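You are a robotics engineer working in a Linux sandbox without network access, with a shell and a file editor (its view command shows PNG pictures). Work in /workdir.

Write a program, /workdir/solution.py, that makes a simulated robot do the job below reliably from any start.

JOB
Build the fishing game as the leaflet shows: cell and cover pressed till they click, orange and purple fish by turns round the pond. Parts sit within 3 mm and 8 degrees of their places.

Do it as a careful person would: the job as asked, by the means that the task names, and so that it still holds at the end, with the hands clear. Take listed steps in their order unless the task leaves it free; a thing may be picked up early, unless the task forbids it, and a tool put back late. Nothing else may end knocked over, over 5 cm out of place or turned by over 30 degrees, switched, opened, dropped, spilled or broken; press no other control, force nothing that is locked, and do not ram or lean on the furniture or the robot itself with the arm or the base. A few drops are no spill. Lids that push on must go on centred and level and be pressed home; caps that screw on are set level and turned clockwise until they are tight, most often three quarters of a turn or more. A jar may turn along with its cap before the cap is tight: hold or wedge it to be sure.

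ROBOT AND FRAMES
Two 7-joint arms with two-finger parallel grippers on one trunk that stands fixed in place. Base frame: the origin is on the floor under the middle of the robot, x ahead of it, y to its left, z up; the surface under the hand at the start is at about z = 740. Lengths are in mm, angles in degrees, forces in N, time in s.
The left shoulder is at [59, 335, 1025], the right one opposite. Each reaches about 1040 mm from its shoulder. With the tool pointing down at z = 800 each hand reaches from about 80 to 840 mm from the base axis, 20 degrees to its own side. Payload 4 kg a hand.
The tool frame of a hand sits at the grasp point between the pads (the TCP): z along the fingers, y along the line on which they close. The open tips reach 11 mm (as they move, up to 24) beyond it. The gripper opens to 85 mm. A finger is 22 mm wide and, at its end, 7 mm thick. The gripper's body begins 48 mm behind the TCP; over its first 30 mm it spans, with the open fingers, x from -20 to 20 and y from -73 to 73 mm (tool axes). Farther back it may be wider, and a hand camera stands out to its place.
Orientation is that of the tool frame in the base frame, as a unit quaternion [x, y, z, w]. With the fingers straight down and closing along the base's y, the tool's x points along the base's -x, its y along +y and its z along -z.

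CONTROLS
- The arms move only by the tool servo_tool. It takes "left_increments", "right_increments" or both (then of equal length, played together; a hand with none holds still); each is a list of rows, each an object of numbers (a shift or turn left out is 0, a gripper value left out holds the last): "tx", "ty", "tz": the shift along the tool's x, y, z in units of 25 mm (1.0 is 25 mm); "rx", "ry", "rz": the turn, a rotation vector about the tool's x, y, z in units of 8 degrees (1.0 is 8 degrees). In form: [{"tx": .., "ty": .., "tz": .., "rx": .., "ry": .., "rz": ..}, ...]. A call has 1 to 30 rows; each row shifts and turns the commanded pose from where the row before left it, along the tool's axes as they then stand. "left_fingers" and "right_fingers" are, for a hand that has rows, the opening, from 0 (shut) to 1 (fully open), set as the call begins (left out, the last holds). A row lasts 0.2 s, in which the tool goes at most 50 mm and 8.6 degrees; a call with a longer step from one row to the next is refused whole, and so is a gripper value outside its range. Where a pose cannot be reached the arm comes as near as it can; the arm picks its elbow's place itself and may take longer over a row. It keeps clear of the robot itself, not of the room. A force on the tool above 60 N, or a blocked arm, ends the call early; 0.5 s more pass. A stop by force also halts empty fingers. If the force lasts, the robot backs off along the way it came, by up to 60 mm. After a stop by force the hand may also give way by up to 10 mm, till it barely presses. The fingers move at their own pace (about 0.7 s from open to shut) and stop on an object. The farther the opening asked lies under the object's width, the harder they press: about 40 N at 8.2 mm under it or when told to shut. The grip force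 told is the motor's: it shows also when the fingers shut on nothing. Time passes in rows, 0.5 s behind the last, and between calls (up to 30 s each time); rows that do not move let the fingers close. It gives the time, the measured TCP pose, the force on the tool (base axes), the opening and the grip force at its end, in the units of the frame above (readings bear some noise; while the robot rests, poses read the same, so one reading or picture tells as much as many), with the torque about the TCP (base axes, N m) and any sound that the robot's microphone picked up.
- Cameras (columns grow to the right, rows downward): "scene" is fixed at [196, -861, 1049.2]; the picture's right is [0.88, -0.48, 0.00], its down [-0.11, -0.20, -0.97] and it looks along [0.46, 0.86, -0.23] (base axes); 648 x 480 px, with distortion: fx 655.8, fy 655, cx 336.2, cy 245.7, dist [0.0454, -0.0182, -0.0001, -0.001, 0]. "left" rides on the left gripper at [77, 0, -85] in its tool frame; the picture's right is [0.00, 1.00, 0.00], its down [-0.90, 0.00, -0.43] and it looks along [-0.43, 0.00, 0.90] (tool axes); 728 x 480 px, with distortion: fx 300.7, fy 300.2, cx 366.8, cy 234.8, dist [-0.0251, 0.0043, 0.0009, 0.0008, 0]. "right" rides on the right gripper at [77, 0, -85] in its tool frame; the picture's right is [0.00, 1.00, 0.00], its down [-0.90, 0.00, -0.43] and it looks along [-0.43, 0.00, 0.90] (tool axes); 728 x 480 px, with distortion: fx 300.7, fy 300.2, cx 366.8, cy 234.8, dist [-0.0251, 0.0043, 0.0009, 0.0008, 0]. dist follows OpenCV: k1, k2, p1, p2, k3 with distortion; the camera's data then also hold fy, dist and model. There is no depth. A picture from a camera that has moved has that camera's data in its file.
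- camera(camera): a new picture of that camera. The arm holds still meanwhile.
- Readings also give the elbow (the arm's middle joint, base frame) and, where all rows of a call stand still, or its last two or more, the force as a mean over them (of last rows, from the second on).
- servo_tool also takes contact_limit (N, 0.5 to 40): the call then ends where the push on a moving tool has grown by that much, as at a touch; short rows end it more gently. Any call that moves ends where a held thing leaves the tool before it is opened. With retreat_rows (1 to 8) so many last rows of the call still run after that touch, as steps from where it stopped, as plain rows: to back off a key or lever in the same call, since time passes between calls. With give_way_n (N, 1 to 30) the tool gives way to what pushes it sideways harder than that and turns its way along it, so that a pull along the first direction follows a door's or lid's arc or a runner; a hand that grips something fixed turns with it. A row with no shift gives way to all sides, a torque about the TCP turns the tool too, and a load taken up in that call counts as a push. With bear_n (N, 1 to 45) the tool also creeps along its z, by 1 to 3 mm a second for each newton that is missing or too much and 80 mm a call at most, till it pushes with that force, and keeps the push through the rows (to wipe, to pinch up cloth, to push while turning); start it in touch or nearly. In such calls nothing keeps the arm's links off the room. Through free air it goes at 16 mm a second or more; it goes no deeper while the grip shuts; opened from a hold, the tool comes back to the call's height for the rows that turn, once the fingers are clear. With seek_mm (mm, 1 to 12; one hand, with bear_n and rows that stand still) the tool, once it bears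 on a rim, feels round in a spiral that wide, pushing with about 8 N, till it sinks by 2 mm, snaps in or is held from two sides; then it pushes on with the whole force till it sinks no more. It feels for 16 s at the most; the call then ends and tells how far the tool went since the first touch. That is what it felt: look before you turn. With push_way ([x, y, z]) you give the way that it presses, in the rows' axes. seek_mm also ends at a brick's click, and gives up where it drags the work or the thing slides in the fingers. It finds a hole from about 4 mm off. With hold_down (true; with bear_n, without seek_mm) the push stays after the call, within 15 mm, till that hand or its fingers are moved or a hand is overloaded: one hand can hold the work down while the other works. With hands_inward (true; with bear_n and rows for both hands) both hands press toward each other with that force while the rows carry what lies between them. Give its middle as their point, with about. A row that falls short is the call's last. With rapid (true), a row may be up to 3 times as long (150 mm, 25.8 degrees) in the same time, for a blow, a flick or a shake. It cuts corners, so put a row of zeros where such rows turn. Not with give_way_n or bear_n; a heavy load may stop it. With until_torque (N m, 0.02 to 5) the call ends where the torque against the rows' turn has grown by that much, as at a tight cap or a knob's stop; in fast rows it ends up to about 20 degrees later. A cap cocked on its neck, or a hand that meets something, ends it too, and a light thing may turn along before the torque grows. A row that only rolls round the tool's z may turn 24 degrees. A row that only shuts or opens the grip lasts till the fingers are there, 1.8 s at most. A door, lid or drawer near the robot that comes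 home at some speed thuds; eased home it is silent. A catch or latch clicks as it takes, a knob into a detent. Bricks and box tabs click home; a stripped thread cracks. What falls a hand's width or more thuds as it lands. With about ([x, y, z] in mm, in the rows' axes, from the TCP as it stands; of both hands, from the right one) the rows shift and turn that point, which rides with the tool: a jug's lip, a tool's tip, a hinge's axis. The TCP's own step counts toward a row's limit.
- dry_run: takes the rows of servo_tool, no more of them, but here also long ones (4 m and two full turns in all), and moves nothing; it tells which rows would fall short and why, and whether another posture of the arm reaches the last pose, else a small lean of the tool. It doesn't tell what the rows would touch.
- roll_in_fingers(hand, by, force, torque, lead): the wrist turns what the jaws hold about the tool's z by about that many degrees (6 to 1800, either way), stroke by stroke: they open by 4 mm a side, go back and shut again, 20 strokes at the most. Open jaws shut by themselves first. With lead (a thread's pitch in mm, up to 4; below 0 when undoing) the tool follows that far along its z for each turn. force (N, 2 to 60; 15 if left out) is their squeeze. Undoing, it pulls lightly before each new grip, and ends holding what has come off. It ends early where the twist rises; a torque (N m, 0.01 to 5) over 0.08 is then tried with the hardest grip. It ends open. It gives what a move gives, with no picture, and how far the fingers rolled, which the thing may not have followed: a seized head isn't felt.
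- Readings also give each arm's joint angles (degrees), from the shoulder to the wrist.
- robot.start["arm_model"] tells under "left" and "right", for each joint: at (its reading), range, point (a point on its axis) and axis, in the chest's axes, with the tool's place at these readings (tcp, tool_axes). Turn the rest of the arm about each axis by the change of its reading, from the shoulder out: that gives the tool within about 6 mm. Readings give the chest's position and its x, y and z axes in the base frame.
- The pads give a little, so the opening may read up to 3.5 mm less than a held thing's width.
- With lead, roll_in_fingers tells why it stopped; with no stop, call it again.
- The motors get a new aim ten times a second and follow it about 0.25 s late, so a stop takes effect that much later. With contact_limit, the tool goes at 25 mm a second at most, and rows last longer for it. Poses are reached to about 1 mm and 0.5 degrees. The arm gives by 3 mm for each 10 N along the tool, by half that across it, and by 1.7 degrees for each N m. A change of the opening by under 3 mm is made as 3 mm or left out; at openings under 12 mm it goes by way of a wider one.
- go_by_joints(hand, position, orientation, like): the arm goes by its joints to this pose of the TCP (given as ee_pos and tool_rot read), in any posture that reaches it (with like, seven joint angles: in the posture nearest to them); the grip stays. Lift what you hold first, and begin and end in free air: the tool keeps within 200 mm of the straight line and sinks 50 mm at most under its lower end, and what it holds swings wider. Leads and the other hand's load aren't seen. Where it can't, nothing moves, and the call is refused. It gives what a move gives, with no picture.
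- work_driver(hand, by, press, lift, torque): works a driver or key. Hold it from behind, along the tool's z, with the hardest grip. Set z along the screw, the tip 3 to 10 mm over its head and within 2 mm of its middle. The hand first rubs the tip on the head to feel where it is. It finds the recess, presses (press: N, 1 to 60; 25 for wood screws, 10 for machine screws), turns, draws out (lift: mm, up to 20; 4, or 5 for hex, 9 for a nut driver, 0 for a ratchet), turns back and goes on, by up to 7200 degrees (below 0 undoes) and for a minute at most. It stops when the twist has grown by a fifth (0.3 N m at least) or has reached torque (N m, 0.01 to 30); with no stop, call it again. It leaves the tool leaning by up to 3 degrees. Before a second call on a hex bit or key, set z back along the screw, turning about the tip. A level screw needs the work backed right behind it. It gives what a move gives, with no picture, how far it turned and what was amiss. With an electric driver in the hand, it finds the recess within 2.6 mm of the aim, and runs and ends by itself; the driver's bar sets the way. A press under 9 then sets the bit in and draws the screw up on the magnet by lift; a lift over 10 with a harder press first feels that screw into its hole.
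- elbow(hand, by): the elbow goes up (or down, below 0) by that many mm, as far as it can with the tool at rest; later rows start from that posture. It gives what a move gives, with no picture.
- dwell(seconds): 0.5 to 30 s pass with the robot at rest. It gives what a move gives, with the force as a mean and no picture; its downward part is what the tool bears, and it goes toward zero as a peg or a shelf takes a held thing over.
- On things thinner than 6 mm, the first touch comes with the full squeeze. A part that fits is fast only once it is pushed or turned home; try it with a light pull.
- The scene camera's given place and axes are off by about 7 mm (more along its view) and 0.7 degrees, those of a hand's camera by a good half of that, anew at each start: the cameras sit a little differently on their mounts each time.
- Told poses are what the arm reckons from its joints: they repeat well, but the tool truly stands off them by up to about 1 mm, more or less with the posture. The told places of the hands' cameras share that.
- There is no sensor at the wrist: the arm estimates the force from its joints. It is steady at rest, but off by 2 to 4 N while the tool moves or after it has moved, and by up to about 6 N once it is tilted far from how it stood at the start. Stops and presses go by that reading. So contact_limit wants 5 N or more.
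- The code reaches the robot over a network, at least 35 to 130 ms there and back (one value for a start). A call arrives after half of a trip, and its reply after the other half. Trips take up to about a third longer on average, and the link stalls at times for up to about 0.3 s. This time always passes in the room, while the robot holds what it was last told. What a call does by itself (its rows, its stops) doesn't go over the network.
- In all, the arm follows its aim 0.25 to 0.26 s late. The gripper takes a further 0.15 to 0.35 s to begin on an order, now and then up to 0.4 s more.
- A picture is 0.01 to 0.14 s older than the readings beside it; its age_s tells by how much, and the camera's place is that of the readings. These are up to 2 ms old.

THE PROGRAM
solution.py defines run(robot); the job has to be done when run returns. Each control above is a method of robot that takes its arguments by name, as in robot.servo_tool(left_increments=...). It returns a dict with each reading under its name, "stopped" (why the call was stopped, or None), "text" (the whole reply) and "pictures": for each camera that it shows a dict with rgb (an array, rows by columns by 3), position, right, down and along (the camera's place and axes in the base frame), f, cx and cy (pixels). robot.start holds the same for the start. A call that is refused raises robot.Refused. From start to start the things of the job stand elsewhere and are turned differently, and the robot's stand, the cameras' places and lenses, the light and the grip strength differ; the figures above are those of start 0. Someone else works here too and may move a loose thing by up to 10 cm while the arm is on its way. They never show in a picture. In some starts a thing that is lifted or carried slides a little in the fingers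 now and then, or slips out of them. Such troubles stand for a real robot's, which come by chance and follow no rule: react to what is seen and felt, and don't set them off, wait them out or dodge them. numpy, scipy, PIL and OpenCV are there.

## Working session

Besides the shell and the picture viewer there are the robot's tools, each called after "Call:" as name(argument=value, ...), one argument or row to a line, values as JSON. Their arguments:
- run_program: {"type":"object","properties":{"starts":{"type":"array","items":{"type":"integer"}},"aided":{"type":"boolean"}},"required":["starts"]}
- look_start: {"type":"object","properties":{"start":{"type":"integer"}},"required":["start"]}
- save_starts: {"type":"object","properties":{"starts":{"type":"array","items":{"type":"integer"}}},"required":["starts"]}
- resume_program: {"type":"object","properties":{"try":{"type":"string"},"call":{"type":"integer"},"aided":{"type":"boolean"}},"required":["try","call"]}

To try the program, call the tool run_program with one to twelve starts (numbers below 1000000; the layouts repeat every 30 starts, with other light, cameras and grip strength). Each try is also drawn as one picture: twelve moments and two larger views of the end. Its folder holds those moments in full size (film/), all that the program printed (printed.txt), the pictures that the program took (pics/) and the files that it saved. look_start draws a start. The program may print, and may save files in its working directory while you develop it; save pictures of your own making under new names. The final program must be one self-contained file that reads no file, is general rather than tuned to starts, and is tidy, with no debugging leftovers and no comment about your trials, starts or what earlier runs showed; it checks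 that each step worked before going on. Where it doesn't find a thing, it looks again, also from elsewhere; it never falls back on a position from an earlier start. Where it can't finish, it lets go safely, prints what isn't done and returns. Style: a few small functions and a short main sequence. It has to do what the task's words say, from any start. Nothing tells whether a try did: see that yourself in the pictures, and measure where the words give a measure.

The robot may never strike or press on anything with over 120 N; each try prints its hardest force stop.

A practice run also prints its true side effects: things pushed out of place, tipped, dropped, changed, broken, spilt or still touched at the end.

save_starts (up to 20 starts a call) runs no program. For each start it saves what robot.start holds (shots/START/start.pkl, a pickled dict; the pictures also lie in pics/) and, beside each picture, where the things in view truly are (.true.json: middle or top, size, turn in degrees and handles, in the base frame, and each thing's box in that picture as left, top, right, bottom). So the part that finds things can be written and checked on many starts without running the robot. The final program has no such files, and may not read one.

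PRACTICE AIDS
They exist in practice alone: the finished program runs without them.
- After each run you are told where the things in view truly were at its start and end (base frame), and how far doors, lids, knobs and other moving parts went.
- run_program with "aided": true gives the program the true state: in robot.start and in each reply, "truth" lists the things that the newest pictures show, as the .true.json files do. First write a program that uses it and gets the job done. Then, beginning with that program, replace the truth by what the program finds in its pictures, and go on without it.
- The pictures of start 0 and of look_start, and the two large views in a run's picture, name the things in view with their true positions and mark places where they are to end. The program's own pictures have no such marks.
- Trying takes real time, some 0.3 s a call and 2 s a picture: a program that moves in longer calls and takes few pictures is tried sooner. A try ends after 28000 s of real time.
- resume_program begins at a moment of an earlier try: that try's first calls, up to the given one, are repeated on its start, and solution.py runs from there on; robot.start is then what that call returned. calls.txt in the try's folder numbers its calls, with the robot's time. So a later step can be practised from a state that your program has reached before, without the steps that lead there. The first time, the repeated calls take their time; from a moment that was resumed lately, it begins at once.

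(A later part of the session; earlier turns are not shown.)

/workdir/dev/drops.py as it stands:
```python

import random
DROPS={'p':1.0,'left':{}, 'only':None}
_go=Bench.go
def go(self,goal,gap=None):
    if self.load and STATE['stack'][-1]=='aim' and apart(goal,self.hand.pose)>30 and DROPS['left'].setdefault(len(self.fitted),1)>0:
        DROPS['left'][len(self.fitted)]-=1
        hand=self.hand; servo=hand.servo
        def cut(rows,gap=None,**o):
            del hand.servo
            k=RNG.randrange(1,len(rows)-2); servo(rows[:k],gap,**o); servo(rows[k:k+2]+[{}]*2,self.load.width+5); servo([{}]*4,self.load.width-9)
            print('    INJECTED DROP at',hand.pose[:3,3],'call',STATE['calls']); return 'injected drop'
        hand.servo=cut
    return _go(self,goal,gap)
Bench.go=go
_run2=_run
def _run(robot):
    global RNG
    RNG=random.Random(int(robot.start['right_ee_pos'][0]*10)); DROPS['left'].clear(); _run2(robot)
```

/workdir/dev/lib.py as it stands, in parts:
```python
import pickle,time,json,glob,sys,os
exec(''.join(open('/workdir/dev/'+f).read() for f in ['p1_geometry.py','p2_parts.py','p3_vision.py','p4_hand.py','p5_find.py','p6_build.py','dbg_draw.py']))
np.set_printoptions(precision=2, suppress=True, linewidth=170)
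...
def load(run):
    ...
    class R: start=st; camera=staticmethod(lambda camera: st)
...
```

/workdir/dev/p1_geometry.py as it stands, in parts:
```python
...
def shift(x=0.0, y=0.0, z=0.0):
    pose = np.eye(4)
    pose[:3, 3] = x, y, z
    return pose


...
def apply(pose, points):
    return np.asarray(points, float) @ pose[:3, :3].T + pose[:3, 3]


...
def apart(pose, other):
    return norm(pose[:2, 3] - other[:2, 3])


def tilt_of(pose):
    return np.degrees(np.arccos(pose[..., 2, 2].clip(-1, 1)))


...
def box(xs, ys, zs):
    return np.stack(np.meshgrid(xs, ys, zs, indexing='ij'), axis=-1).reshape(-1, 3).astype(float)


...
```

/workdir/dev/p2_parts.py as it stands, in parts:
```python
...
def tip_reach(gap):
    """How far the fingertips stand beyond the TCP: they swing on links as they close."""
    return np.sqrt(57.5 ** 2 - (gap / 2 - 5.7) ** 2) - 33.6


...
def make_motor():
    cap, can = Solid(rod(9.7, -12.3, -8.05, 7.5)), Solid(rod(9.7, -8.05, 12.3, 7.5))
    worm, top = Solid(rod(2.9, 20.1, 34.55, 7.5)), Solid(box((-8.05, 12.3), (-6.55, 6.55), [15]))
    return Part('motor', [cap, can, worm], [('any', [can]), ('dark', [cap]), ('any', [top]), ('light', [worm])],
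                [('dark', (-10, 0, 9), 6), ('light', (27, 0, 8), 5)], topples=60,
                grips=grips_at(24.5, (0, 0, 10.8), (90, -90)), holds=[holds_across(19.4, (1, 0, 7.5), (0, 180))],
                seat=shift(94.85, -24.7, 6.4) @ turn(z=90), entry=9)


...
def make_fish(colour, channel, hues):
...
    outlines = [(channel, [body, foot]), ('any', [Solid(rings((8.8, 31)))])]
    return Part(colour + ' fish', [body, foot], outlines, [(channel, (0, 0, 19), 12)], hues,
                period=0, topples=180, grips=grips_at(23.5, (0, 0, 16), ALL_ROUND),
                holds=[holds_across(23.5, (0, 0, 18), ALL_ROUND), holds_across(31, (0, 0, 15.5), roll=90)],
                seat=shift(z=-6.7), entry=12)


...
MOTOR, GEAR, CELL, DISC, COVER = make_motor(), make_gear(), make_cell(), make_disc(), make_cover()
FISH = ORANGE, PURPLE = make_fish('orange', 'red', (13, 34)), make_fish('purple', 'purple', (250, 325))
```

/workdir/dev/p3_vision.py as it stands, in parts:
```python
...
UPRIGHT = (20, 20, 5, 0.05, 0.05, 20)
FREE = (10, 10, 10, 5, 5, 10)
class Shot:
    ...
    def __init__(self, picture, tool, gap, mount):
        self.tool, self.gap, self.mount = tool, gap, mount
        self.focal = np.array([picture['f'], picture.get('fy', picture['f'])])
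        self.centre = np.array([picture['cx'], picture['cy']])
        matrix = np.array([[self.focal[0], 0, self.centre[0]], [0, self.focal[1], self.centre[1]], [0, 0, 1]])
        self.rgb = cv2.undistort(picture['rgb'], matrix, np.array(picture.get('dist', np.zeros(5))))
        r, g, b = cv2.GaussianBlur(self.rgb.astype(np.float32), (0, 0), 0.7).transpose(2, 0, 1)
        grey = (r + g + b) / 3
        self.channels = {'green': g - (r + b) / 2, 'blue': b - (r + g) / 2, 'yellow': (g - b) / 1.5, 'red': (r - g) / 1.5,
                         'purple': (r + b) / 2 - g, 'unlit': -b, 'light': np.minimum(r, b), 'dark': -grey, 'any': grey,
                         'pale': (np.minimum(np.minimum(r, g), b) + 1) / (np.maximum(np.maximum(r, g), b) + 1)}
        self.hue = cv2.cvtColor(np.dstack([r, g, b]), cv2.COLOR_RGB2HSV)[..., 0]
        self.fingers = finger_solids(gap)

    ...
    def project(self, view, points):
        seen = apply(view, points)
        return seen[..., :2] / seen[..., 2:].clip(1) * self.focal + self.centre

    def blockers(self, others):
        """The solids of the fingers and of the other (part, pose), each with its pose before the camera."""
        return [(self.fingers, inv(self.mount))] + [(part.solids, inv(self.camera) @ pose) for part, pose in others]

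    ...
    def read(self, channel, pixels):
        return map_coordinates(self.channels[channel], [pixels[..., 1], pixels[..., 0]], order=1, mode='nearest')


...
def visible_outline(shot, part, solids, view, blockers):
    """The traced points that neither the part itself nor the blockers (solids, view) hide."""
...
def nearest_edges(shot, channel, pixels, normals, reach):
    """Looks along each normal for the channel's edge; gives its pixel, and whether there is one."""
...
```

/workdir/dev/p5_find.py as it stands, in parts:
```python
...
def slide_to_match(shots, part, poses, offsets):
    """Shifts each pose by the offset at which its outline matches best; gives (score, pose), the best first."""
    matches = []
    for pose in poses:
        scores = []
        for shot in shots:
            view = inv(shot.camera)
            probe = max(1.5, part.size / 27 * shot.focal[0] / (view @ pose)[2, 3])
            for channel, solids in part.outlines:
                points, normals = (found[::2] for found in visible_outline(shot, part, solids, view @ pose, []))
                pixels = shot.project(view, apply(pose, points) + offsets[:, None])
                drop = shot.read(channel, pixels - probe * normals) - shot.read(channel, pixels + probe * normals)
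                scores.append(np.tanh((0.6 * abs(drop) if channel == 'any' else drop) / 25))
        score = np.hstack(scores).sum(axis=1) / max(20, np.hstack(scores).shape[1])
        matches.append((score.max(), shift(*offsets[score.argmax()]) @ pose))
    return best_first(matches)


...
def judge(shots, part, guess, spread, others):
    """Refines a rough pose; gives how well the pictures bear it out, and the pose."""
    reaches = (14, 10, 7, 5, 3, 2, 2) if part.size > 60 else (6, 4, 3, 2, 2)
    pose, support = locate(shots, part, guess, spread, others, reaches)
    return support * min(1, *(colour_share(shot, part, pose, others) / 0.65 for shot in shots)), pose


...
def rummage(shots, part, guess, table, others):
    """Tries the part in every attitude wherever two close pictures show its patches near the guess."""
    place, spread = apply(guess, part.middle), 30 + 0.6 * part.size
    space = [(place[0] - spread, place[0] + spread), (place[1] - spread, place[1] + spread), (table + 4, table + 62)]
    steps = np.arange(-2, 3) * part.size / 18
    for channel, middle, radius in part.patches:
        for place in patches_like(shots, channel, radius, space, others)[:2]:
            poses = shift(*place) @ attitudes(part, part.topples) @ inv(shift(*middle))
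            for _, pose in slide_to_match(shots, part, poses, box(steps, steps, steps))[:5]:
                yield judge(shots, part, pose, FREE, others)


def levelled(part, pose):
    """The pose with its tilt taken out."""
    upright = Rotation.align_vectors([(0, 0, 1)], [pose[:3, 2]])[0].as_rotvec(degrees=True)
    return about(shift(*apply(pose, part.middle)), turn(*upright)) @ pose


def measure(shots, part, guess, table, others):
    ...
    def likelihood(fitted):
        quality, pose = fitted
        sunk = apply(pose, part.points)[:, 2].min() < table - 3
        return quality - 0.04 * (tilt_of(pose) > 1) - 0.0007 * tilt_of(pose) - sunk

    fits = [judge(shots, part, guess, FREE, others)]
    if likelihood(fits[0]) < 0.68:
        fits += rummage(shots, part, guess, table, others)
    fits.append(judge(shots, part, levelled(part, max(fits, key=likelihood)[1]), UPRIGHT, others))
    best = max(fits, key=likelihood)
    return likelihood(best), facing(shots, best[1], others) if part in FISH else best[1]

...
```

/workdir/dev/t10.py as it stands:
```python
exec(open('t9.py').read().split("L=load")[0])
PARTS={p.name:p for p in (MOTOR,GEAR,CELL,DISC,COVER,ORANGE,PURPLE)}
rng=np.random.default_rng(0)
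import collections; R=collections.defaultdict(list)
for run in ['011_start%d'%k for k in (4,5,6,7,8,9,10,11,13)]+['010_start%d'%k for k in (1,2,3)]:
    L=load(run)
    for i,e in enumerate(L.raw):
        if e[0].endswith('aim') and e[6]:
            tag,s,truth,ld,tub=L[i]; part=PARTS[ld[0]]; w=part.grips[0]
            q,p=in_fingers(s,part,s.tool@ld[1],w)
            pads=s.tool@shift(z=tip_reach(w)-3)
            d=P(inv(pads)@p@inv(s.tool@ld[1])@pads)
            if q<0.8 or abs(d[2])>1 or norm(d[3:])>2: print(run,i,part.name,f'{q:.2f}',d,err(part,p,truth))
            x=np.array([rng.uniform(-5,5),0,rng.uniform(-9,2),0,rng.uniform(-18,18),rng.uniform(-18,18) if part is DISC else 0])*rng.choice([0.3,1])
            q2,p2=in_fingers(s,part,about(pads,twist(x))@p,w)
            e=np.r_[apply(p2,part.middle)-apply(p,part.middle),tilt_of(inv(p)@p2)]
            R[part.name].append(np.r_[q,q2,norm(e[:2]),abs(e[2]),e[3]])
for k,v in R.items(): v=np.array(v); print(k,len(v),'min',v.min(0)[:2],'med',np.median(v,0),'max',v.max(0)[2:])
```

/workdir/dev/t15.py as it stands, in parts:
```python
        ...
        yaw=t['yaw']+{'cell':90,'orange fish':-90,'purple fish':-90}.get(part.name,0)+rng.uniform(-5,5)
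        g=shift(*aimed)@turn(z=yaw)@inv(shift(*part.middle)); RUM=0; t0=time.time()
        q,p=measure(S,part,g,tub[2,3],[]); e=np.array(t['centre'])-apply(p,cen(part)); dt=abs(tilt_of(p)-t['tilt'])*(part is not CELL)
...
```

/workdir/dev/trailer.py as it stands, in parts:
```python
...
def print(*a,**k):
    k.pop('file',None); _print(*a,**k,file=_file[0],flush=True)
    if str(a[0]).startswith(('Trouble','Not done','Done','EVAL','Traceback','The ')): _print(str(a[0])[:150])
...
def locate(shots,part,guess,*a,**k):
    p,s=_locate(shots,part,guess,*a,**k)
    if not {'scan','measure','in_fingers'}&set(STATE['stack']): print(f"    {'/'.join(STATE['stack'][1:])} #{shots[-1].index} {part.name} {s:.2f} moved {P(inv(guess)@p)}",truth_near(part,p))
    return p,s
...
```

View /workdir/v/a.png

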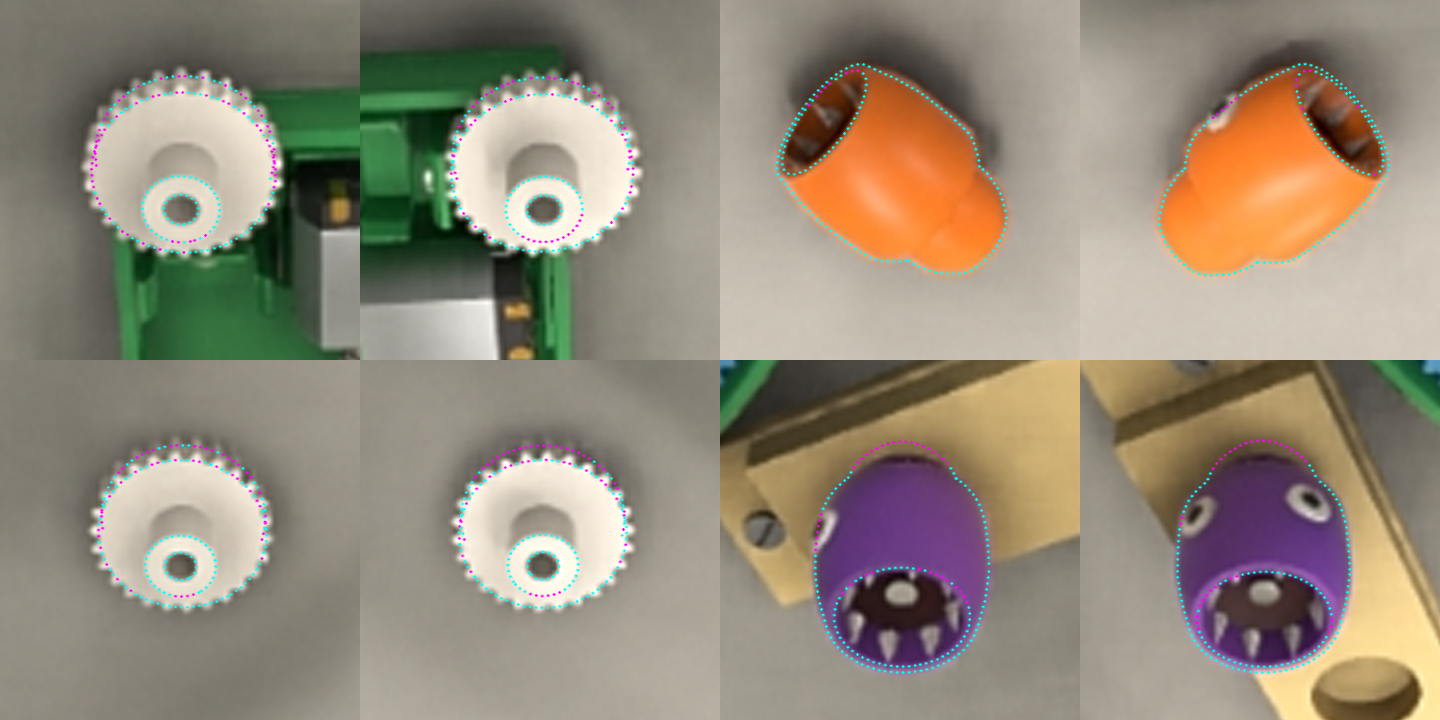

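```bash
cd /workdir/dev; python - <<'E'
s=open('p3_vision.py').read()
s=s.replace("'light': np.minimum(r, b),","'light': gaussian_filter(np.minimum(r, b), 1.2),")
open('p3_vision.py','w').write(s)
s=open('p2_parts.py').read()
s=s.replace("[(channel, (0, 0, 19), 12)]","[(channel, (0, 0, 17), 12)]").replace("topples=60,","")
open('p2_parts.py','w').write(s)
s=open('p5_find.py').read()
s=s.replace("steps = np.arange(-2, 3) * part.size / 18","steps = np.arange(-3, 4) * part.size / 15")
s=s.replace("box(steps, steps, steps))[:5]","box(steps, steps, steps[1:-1]))[:6]")
s=s.replace("points, normals = (found[::2] for found in visible_outline(shot, part, solids, view @ pose, []))","points, normals = (found[::1 + len(shots)] for found in visible_outline(shot, part, solids, view @ pose, []))")
s=s.replace("""        return quality - 0.04 * (tilt_of(pose) > 1) - 0.0007 * tilt_of(pose) - sunk

    fits = [judge(shots, part, guess, FREE, others)]
    if likelihood(fits[0]) < 0.68:
        fits += rummage(shots, part, guess, table, others)
    fits.append(judge(shots, part, levelled(part, max(fits, key=likelihood)[1]), UPRIGHT, others))
    best = max(fits, key=likelihood)
""","""        return quality - 0.04 * (tilt_of(pose) > 1) - 0.0007 * tilt_of(pose) - 0.001 * apart(pose, guess) - sunk

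    def best_of(*fits):
        best = max(fits, key=likelihood)
        return max(best, judge(shots, part, levelled(part, best[1]), UPRIGHT, others), key=likelihood)

    best = best_of(judge(shots, part, guess, FREE, others), judge(shots, part, guess, UPRIGHT, others))
    if likelihood(best) < 0.66:
        best = best_of(best, *rummage(shots, part, guess, table, others))
""")
open('p5_find.py','w').write(s)
E
sed -i 's/g=shift(\*aimed)@turn(z=yaw)@inv(shift(\*part.middle));/g=shift(*aimed)@turn(z=yaw)@inv(shift(*part.middle)); g=g if "find" not in m[0] else shift(t["centre"][0]+3,t["centre"][1]-2,0)@shift(z=tub[2,3]+part.middle[2])@turn(z=yaw)@inv(shift(*part.middle));/' t15.py
export OMP_NUM_THREADS=1; (python t15.py all 013_start14 011_start4 011_start5 > /tmp/a.txt &  python t15.py all 011_start6 011_start7 011_start8 011_start9 011_start10 011_start11 011_start13 > /tmp/b.txt; wait); cat /tmp/a.txt /tmp/b.txt; sed -i 's/if q<0.8 or abs/if q<0.7 or abs/' t10.py; python t10.py
```

```text
013_start14 26 gear 0.53 [-0.04  0.28  0.09] yaw -76 tilt 0/0 1
013_start14 106 orange fish 0.76 [-1.11  0.31 -0.61] yaw -0 tilt 90/91 1
013_start14 122 orange fish 0.69 [-0.11  0.05  0.4 ] yaw -3 tilt 0/0 1
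013_start14 153 orange fish 0.72 [ 1.42 -0.7  -1.63] yaw -77 tilt 90/96 1
011_start4 89 purple fish 0.64 [-0.44 -0.47  0.23] yaw -1 tilt 0/5 1
motor 8 q pct [0.65 0.67 0.75] err [0.76 1.06] rum 0.5 tmax 14.3
gear 12 q pct [0.53 0.62 0.65] err [0.4  0.66] rum 0.83 tmax 2.1
cell 8 q pct [0.85 0.88 0.9 ] err [0.67 0.92] rum 0.12 tmax 3.4
disc 6 q pct [0.96 0.96 0.97] err [0.59 0.98] rum 0.0 tmax 0.3
cover 8 q pct [0.79 0.8  0.82] err [1.49 1.66] rum 0.12 tmax 5.6
orange fish 32 q pct [0.69 0.73 0.78] err [0.81 1.72] rum 0.28 tmax 2.0
purple fish 24 q pct [0.63 0.69 0.75] err [0.68 0.97] rum 0.25 tmax 1.9
011_start6 20 gear 0.57 [-0.06 -0.64 -0.34] yaw -6 tilt 0/0 1
011_start8 113 purple fish 0.41 [-0.55 -0.44  2.57] yaw 91 tilt 33/0 1
motor 15 q pct [0.66 0.69 0.8 ] err [1.13 1.36] rum 0.27 tmax 16.1
gear 14 q pct [0.57 0.62 0.66] err [0.57 0.73] rum 0.5 tmax 1.7
cell 14 q pct [0.86 0.86 0.89] err [0.72 0.94] rum 0.36 tmax 4.2
disc 12 q pct [0.94 0.95 0.97] err [0.63 0.98] rum 0.0 tmax 0.4
cover 10 q pct [0.79 0.8  0.81] err [1.32 1.45] rum 0.0 tmax 0.3
orange fish 31 q pct [0.67 0.72 0.76] err [0.81 1.15] rum 0.23 tmax 2.5
purple fish 41 q pct [0.41 0.68 0.77] err [0.86 1.6 ] rum 0.49 tmax 2.4
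011_start5 21 gear 0.77 [ 2.82 -0.06 -4.85 -0.01 -0.2  -0.  ] [ 2.63  1.18 -3.35] yaw -48 tilt 2/0
011_start5 70 orange fish 0.95 [-2.98  0.05  3.25  0.06  3.75  0.01] [-1.18  0.13  4.87] yaw 0 tilt 0/4
011_start5 84 purple fish 0.86 [-1.15  0.15  1.57  0.36  1.93  0.02] [-0.97 -1.38  2.28] yaw -1 tilt 0/2
011_start6 18 gear 0.70 [ 3.25 -0.19 -6.04  0.34 -0.18 -0.01] [ 4.01 -0.33 -5.45] yaw 16 tilt 2/1
011_start7 34 disc 0.97 [-0.6   0.14  7.93 -0.95 -2.51 -0.33] [-0.17  0.64 -0.55] yaw 0 tilt 3/3
011_start8 18 gear 0.64 [-0.07 -0.07 -0.03 -0.02  0.08 -0.  ] [-0.31  0.62  0.62] yaw -2 tilt 2/0
011_start8 66 orange fish 0.90 [-0.49 -0.04  0.71 -0.22  2.21  0.  ] [-0.39  0.58  1.49] yaw 1 tilt 0/2
011_start9 18 gear 0.85 [ 2.87  0.09 -4.74 -0.67 -0.51 -0.05] [ 3.21  0.48 -3.25] yaw -21 tilt 3/1
011_start10 18 gear 0.81 [ 2.38 -0.06 -4.26  0.25  0.03  0.02] [ 2.57  0.07 -3.4 ] yaw 16 tilt 3/1
011_start10 80 purple fish 0.83 [-1.32  0.07  1.65  0.39  1.91 -0.  ] [-0.64 -0.58  1.58] yaw 1 tilt 0/2
011_start10 89 purple fish 0.92 [-1.11  0.04  1.43  0.5   2.09 -0.  ] [ 0.38 -1.2   2.59] yaw 2 tilt 0/2
011_start11 24 gear 0.72 [ 2.66 -0.22 -5.03  0.05 -0.92 -0.  ] [ 3.39 -1.8  -4.27] yaw 29 tilt 1/1
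011_start11 88 purple fish 0.84 [-1.1   0.12  1.04  0.43  1.88 -0.  ] [ 0.41 -0.59  2.17] yaw 0 tilt 0/2
011_start13 22 gear 0.86 [ 2.65 -0.03 -4.87  0.23 -0.66  0.  ] [ 2.41 -1.4  -3.87] yaw -38 tilt 2/1
010_start1 76 purple fish 0.89 [-0.98  0.08  1.48  0.73  2.09 -0.  ] [-0.33 -1.21  1.39] yaw -3 tilt 0/2
010_start1 92 purple fish 0.78 [-1.67  0.1   2.83  0.18  2.69 -0.  ] [-1.07 -0.01  3.07] yaw 1 tilt 0/2
010_start2 18 gear 0.74 [ 2.12 -0.03 -4.08  0.64 -0.39 -0.  ] [ 2.41 -0.39 -4.45] yaw -17 tilt 3/1
010_start3 18 gear 0.72 [ 2.58  0.02 -4.93  0.17 -0.55  0.01] [ 2.24  0.88 -3.71] yaw -22 tilt 3/1
motor 12 min [0.97 0.89] med [1.07 0.95 0.99 1.44 1.34] max [ 1.81  2.37 17.82]
gear 12 min [0.64 0.61] med [0.73 0.74 0.23 0.36 0.39] max [3.38 5.54 3.96]
cell 12 min [1.01 0.86] med [1.07 0.93 0.24 0.37 0.52] max [1.56 2.42 4.47]
disc 11 min [0.97 0.94] med [1.1  0.97 0.02 0.06 0.04] max [0.11 0.22 0.18]
cover 16 min [1.11 0.98] med [1.15 1.   0.09 0.12 0.21] max [1.1  1.85 1.89]
orange fish 30 min [0.87 0.8 ] med [0.96 0.92 0.63 0.39 1.94] max [2.53 1.65 4.67]
purple fish 28 min [0.78 0.76] med [0.89 0.87 0.78 0.87 2.17] max [4.38 6.22 4.64]
```

```bash
cd /workdir/dev; cat > t16.py <<'E'
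exec(open('t9.py').read().split("L=load")[0])
PARTS={p.name:p for p in (MOTOR,GEAR,CELL,DISC,COVER,ORANGE,PURPLE)}
import collections,re; R=collections.defaultdict(list)
def resid(tag,s,part,p):
    view=inv(s.camera)@p
    for k,(ch,solids) in enumerate(part.outlines):
        pts,n=visible_outline(s,part,solids,view,s.blockers([])); uv=s.project(view,pts)
        if not len(pts): continue
        e,ok=nearest_edges(s,ch,uv,n,4); d=((e-uv)*n).sum(1)*apply(view,pts)[:,2]/s.focal[0]
        for z,nn,dd in zip(pts[ok,2],n[ok,1],d[ok]):
            if part in FISH and k==0: continue
            R[tag,part.name[:3],k,round(z),'near' if nn<-.5 else 'far' if nn>.5 else 'side'].append(dd)
for run in ['011_start%d'%k for k in (4,5,6,7,8,9,10,11,13)]:
    L=load(run)
    for i,e in enumerate(L.raw):
        if e[0].endswith('aim') and e[6] and e[6][0][:3] in('gea','ora','pur'):
            tag,s,truth,ld,tub=L[i]; part=PARTS[ld[0]]; pads=s.tool@shift(z=tip_reach(part.grips[0])-3)
            p,q=locate([s],part,s.tool@ld[1],(2, 0.4, 0.15, 0.3, 0.3, .05), reaches=(4, 3, 2, 2), axes=pads); resid('hand',s,part,p)
    txt=open(glob.glob('/workdir/runs/%s*/log.txt'%run)[0]).read()
    for m in re.finditer(r'find #(\d+) (gear|orange fish|purple fish).*\n    found \[(.*?)\]',txt):
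        i,part=int(m[1]),PARTS[m[2]]; x=np.array(m[3].split(),float); S=[L[i-1][1],L[i][1]]
        p,q=locate(S,part,shift(*x[:3]),UPRIGHT,reaches=(3,2,2))
        for s in S: resid('table',s,part,p)
for k in sorted(R): print(k,len(R[k]),np.percentile(R[k],[10,25,50,75,90]))
E
python t16.py
```

```text
('hand', 'gea', 0, 0, 'near') 331 [-0.02  0.11  0.36  0.62  0.81]
('hand', 'gea', 0, 0, 'side') 43 [0.39 0.47 0.58 0.73 1.04]
('hand', 'gea', 0, 5, 'far') 99 [0.55 0.71 0.93 1.06 1.15]
('hand', 'gea', 0, 5, 'near') 167 [-0.03  0.11  0.41  1.03  1.71]
('hand', 'gea', 1, 14, 'far') 67 [-0.53  0.05  0.14  0.2   0.27]
('hand', 'gea', 1, 14, 'near') 66 [-0.36 -0.23 -0.17 -0.1  -0.04]
('hand', 'gea', 1, 14, 'side') 52 [-0.32 -0.21 -0.12 -0.04  0.03]
('hand', 'gea', 2, 14, 'far') 109 [0.24 0.65 1.03 1.4  1.62]
('hand', 'gea', 2, 14, 'near') 103 [-0.41 -0.32 -0.21 -0.15  0.04]
('hand', 'ora', 1, 31, 'far') 658 [-0.3  -0.16 -0.08 -0.01  0.09]
('hand', 'ora', 1, 31, 'near') 646 [-0.89 -0.69 -0.3   0.34  0.58]
('hand', 'ora', 1, 31, 'side') 225 [-0.53  0.25  0.67  0.84  1.23]
('hand', 'pur', 1, 31, 'far') 599 [-0.37 -0.2  -0.07  0.24  0.65]
('hand', 'pur', 1, 31, 'near') 613 [-1.33 -0.94 -0.61 -0.22  0.65]
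('hand', 'pur', 1, 31, 'side') 311 [-0.75  0.27  0.65  0.93  1.18]
('table', 'gea', 0, 0, 'near') 513 [-1.7  -1.51 -1.21 -0.94 -0.65]
('table', 'gea', 0, 0, 'side') 327 [-0.39 -0.02  0.46  0.84  1.15]
('table', 'gea', 0, 5, 'far') 527 [-0.01  0.11  0.23  0.34  0.46]
('table', 'gea', 0, 5, 'near') 526 [0.36 0.52 0.67 0.83 0.99]
('table', 'gea', 0, 5, 'side') 408 [0.3  0.39 0.54 0.66 0.79]
('table', 'gea', 1, 14, 'far') 104 [-0.46 -0.33 -0.23 -0.13 -0.05]
('table', 'gea', 1, 14, 'near') 93 [-0.18 -0.07  0.01  0.1   0.17]
('table', 'gea', 1, 14, 'side') 80 [-0.29 -0.2  -0.1  -0.01  0.03]
('table', 'gea', 2, 14, 'far') 219 [-2.39 -0.12  1.42  1.92  2.21]
('table', 'gea', 2, 14, 'near') 216 [-2.36 -2.22  0.02  0.14  0.21]
('table', 'gea', 2, 14, 'side') 173 [-0.2  -0.09 -0.02  0.04  0.17]
('table', 'ora', 1, 31, 'far') 979 [-0.38 -0.27 -0.16 -0.02  0.13]
('table', 'ora', 1, 31, 'near') 983 [-1.45 -1.04 -0.67 -0.46  0.02]
('table', 'ora', 1, 31, 'side') 443 [-1.64 -0.61 -0.44 -0.29 -0.09]
('table', 'pur', 1, 31, 'far') 991 [-0.38 -0.21  0.    0.24  0.4 ]
('table', 'pur', 1, 31, 'near') 995 [-1.73 -1.41 -0.94 -0.59 -0.45]
('table', 'pur', 1, 31, 'side') 538 [-1.85 -1.42 -0.52 -0.05  0.68]
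```

```bash
cd /workdir/dev; wc -l p*.py trailer.py drops.py; cat p1_geometry.py p2_parts.py
```

```text
  111 p1_geometry.py
  144 p2_parts.py
  176 p3_vision.py
  123 p4_hand.py
  144 p5_find.py
  362 p6_build.py
   94 trailer.py
   19 drops.py
 1173 total
"""Builds the fishing game with the right arm, guided by the camera on its hand.

Every part has a small model of its outline. The model is fitted to the edges in
a picture to find the part on the table, in the fingers and in its seat.
Poses are 4 x 4 matrices; lengths are in mm and angles in degrees.
"""
from contextlib import suppress
from dataclasses import dataclass
from functools import cached_property

import cv2
import numpy as np
from numpy.linalg import inv, norm
from scipy.ndimage import (distance_transform_edt, gaussian_filter, gaussian_gradient_magnitude,
                           map_coordinates, maximum_filter)
from scipy.spatial import ConvexHull
from scipy.spatial.transform import Rotation

TABLE = 740.0


# ---------------------------------------------------------------- geometry

def shift(x=0.0, y=0.0, z=0.0):
    pose = np.eye(4)
    pose[:3, 3] = x, y, z
    return pose


def turn(x=0.0, y=0.0, z=0.0):
    pose = np.eye(4)
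    pose[:3, :3] = Rotation.from_rotvec([x, y, z], degrees=True).as_matrix()
    return pose


def twist(step):
    return shift(*step[:3]) @ turn(*step[3:6])


def rotation_of(pose):
    return Rotation.from_matrix(pose[:3, :3]).as_rotvec(degrees=True)


def apply(pose, points):
    return np.asarray(points, float) @ pose[:3, :3].T + pose[:3, 3]


def about(axes, motion):
    """The motion, carried out about the given axes."""
    return axes @ motion @ inv(axes)


def apart(pose, other):
    return norm(pose[:2, 3] - other[:2, 3])


def tilt_of(pose):
    return np.degrees(np.arccos(pose[..., 2, 2].clip(-1, 1)))


def yaw_of(pose):
    """Heading of a pose, taken from its y axis, which stays level when a tool leans."""
    return np.degrees(np.arctan2(-pose[..., 0, 1], pose[..., 1, 1]))


def wrap(angle, period=360.0):
    return (angle + period / 2) % period - period / 2


def pointing_down(yaw=0.0, lean=0.0):
    return turn(z=yaw) @ turn(y=180 - lean)


class Solid:
    """The convex hull of some points."""

    def __init__(self, *points):
        self.points = np.vstack(points)

    @cached_property
    def planes(self):
        return np.unique(ConvexHull(self.points).equations.round(4), axis=0)

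    def depth(self, points):
        return -(points @ self.planes[:, :3].T + self.planes[:, 3]).max(axis=1)

    def blocks(self, eye, points, margin, reach=1.0):
        """Which sight lines from the eye to the points (or reach times as far) meet it."""
        normals, offsets = self.planes[:, :3], self.planes[:, 3] - margin
        rate = (points - eye) @ normals.T + 1e-9
        at = -(normals @ eye + offsets) / rate
        enter = np.where(rate < 0, at, 0).max(axis=1, initial=0)
        return enter < np.where(rate > 0, at, reach).min(axis=1, initial=reach)


def box(xs, ys, zs):
    return np.stack(np.meshgrid(xs, ys, zs, indexing='ij'), axis=-1).reshape(-1, 3).astype(float)


def rings(*profile, at=(0, 0), sides=36):
    """Points of a round body about z, from its (radius, height) pairs."""
    a = np.linspace(0, 2 * np.pi, sides, endpoint=False)
    return np.vstack([np.c_[at[0] + r * np.cos(a), at[1] + r * np.sin(a), np.full(sides, z)] for r, z in profile])


def rod(radius, x0, x1, height):
    """Points of a round body along x at that height, flat where it would be taller than twice that."""
    z, y, x = rings((radius, x0), (radius, x1)).T
    return np.c_[x, y, height + z.clip(-height, height)]


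# ---------------------------------------------------------------- the gripper

def tip_reach(gap):
    """How far the fingertips stand beyond the TCP: they swing on links as they close."""
    return np.sqrt(57.5 ** 2 - (gap / 2 - 5.7) ** 2) - 33.6


def finger_solids(gap):
    half, tip = gap / 2, tip_reach(gap)
    solids = [Solid(box((-32, 32), (-35, 35), (-80, -62)))]
    for side in (1, -1):
        def block(x, y0, y1, z0, z1):
            return box((-x, 0, x), (side * y0, side * y1), (z0, z1))
        solids += [Solid(block(11, half, half + 7, tip - 40, tip - 2)),
                   Solid(block(8, half, half + 11, tip - 38, tip - 6), block(14, half, half + 22, tip - 55, tip - 36)),
                   Solid(block(20, half, half + 34, tip - 60, tip - 40), block(20, 2, 70, -80, -75))]
    return solids


def pad_faces(gap):
    """The light sides of the two finger pads that face the camera."""
    half, tip = gap / 2, tip_reach(gap)
    faces = [Solid(box([11.25], (side * (half + 1.5), side * (half + 6.55)), (tip - 37.35, tip - 3.3))) for side in (1, -1)]
    return Part('pads', [], [('any', faces)])


def grips_at(width, tips, yaws):
    """The width and the tool's poses of grips from above, with the fingertips at that place."""
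    return width, np.array([shift(*tips) @ shift(z=8 * abs(np.sin(np.radians(lean)))) @ pointing_down(yaw, lean)
                            @ shift(z=-tip_reach(width)) for yaw in yaws for lean in range(-30, 31, 2)])


def holds_across(width, middle, yaws=(0,), roll=0):
    """The width and the tool's poses of grips from every side, closing on a line through that place."""
    return width, np.array([shift(*middle) @ turn(x=roll) @ pointing_down(yaw, lean) @ shift(z=depth - tip_reach(width))
                            for depth in (5, 2.5) for yaw in yaws for lean in range(0, 360, 5)])


# ---------------------------------------------------------------- the parts

@dataclass(eq=False)
class Part:
    name: str
    solids: list                # what it hides from the camera, and where the fingers can't be
    outlines: list              # (picture channel, solids whose joint outline stands out in it)
    patches: list = None        # (channel, middle, radius) of the patches by which it is first spotted
    hues: tuple = None          # range of the hue inside its first outline, unless it is grey or white
    period: float = 360.0       # its outline is the same again after this turn about z
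    topples: int = 40           # by how much it may lie tilted
    twins: tuple = (np.eye(4),)     # turns that make no difference to the game
    grips: tuple = None         # by which it can be seated
    holds: tuple = ()           # by which it can only be set down anew
    seat: np.ndarray = None     # its pose on what carries it
    entry: float = 0.0          # height over the seat at which it can first touch
    proud: float = 0.0          # height over the seat at which it rests until it is pressed
    button: np.ndarray = None   # pose of the shut fingertips that press it home

    @cached_property
    def points(self):
        return np.vstack([solid.points for _, solids in self.outlines for solid in solids])

    @cached_property
    def middle(self):
        return (self.points.min(axis=0) + self.points.max(axis=0)) / 2

    @cached_property
    def size(self):
        return np.ptp(self.points, axis=0).max()


ALL_ROUND = range(0, 360, 15)
HOLES = [turn(z=angle) @ shift(44) for angle in range(0, 360, 60)]


def make_tub():
    solids = [Solid(rings((70.3, 0), (70.3, 19.2), sides=96)), Solid(box((60, 129.95), (-43, 43), (0, 13.3))),
              Solid(box((55, 70.5), (-43, 43), (0, 19.2)))]
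    return Part('tub', [], [('green', solids)], [('green', (12, 0, 10), 75)], (105, 160), topples=0)


def make_walls():
    pond = [apply(turn(z=angle), box((65, 73), (-10, 10), (0, 19))) for angle in ALL_ROUND]
    sides = [box((60, 130), (y - 4, y + 4), (0, 13)) for y in (-41, 41)] + [box((125, 133), (-43, 43), (0, 13))]
    floors = [rings((70, 0), (70, 3)), box((60, 130), (-43, 43), (0, 6)), rings((6, 0), (6, 30))]
    return Part('walls', [Solid(points) for points in pond + sides + floors], [])


def make_motor():
    cap, can = Solid(rod(9.7, -12.3, -8.05, 7.5)), Solid(rod(9.7, -8.05, 12.3, 7.5))
    worm, top = Solid(rod(2.9, 20.1, 34.55, 7.5)), Solid(box((-8.05, 12.3), (-6.55, 6.55), [15]))
    return Part('motor', [cap, can, worm], [('any', [can]), ('dark', [cap]), ('any', [top]), ('light', [worm])],
                [('dark', (-10, 0, 9), 6), ('light', (27, 0, 8), 5)], 
                grips=grips_at(24.5, (0, 0, 10.8), (90, -90)), holds=[holds_across(19.4, (1, 0, 7.5), (0, 180))],
                seat=shift(94.85, -24.7, 6.4) @ turn(z=90), entry=9)


def make_gear():
    solids = [Solid(rings((12, 0), (12, 5))), Solid(rings((5, 5), (5, 14)))]
    faces, bores = ([Solid(rings((radius, z))) for z in heights] for radius, heights in ((12.45, (5.05, -0.05)), (2.25, (14, 0))))
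    outlines = [('light', faces), ('dark', bores), ('any', [Solid(rings((5, 14)))])]
    return Part('gear', solids, outlines, [('light', (0, 0, 6), 12)], period=0, topples=180,
                twins=[turn(z=angle) for angle in range(0, 360, 6)],
                grips=grips_at(10, (0, 2, 8.7), (90, -90)), holds=[holds_across(24.5, (0, 0, 3))],
                seat=shift(79, 0, 11.5), entry=11)


def make_cell():
    red, bare = Solid(rod(7.05, -25, 12.85, 7)), Solid(rod(7.05, 12.85, 24, 7))
    return Part('cell', [red, bare], [('red', [red]), ('any', [bare])], [('red', (-6, 0, 7), 13)], (-15, 12),
                twins=[about(shift(z=7), turn(x=angle)) for angle in range(-90, 91, 5)],
                grips=grips_at(14, (0, 0, 5), (0, 180)), holds=[holds_across(14, (x, 0, 7), (0, 180)) for x in (-16, 0, 16)],
                seat=shift(117.05, 2, 6.7) @ turn(z=90), entry=11, proud=4.2, button=shift(z=14) @ pointing_down())


def make_disc():
    plate, knob = Solid(rings((66.1, 0), (66.1, 5.6), sides=96)), Solid(rings((10.9, 5), (10.9, 25.5), (9.5, 27.5)))
    holes = [Solid(rings((9.1, 5.6), at=hole[:2, 3])) for hole in HOLES]
    return Part('disc', [plate, knob], [('blue', [plate]), ('unlit', holes)], [('blue', (0, 0, 6), 66)], (185, 220),
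                period=60, twins=[turn(z=angle) for angle in range(0, 360, 60)],
                grips=grips_at(22, (0, 0, 11), ALL_ROUND), seat=shift(z=12), entry=18)


def make_cover():
    shell, switch = Solid(box((-29.35, 29.35), (-42.75, 42.75), (2.9, 18.4))), Solid(box((8.1, 20.1), (-11.9, 11.9), [18.4]))
    return Part('cover', [shell], [('yellow', [shell]), ('dark', [switch])], [('yellow', (0, 0, 12), 40)], (35, 65),
                grips=grips_at(58.7, (0, 0, 11.5), (90, -90)), holds=[holds_across(58.7, (0, y, 14), (90, -90)) for y in (-25, 25)],
                seat=shift(100.6, 0, 11), entry=7, proud=1.2, button=shift(-4, 0, 18.4) @ pointing_down(90))


def make_fish(colour, channel, hues):
    body = Solid(rings((10.2, 10), (11.6, 12.5), (11.85, 15), (11.85, 19), (11.75, 22), (11.15, 26), (9.95, 31)))
    foot = Solid(rings((6.3, 0), (8, 3), (8.75, 6), (8.75, 11)))
    outlines = [(channel, [body, foot]), ('any', [Solid(rings((8.8, 31)))])]
    return Part(colour + ' fish', [body, foot], outlines, [(channel, (0, 0, 17), 12)], hues,
                period=0, topples=180, grips=grips_at(23.5, (0, 0, 16), ALL_ROUND),
                holds=[holds_across(23.5, (0, 0, 18), ALL_ROUND), holds_across(31, (0, 0, 15.5), roll=90)],
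                seat=shift(z=-6.7), entry=12)


TUB, WALLS = make_tub(), make_walls()
MOTOR, GEAR, CELL, DISC, COVER = make_motor(), make_gear(), make_cell(), make_disc(), make_cover()
FISH = ORANGE, PURPLE = make_fish('orange', 'red', (13, 34)), make_fish('purple', 'purple', (250, 325))
```

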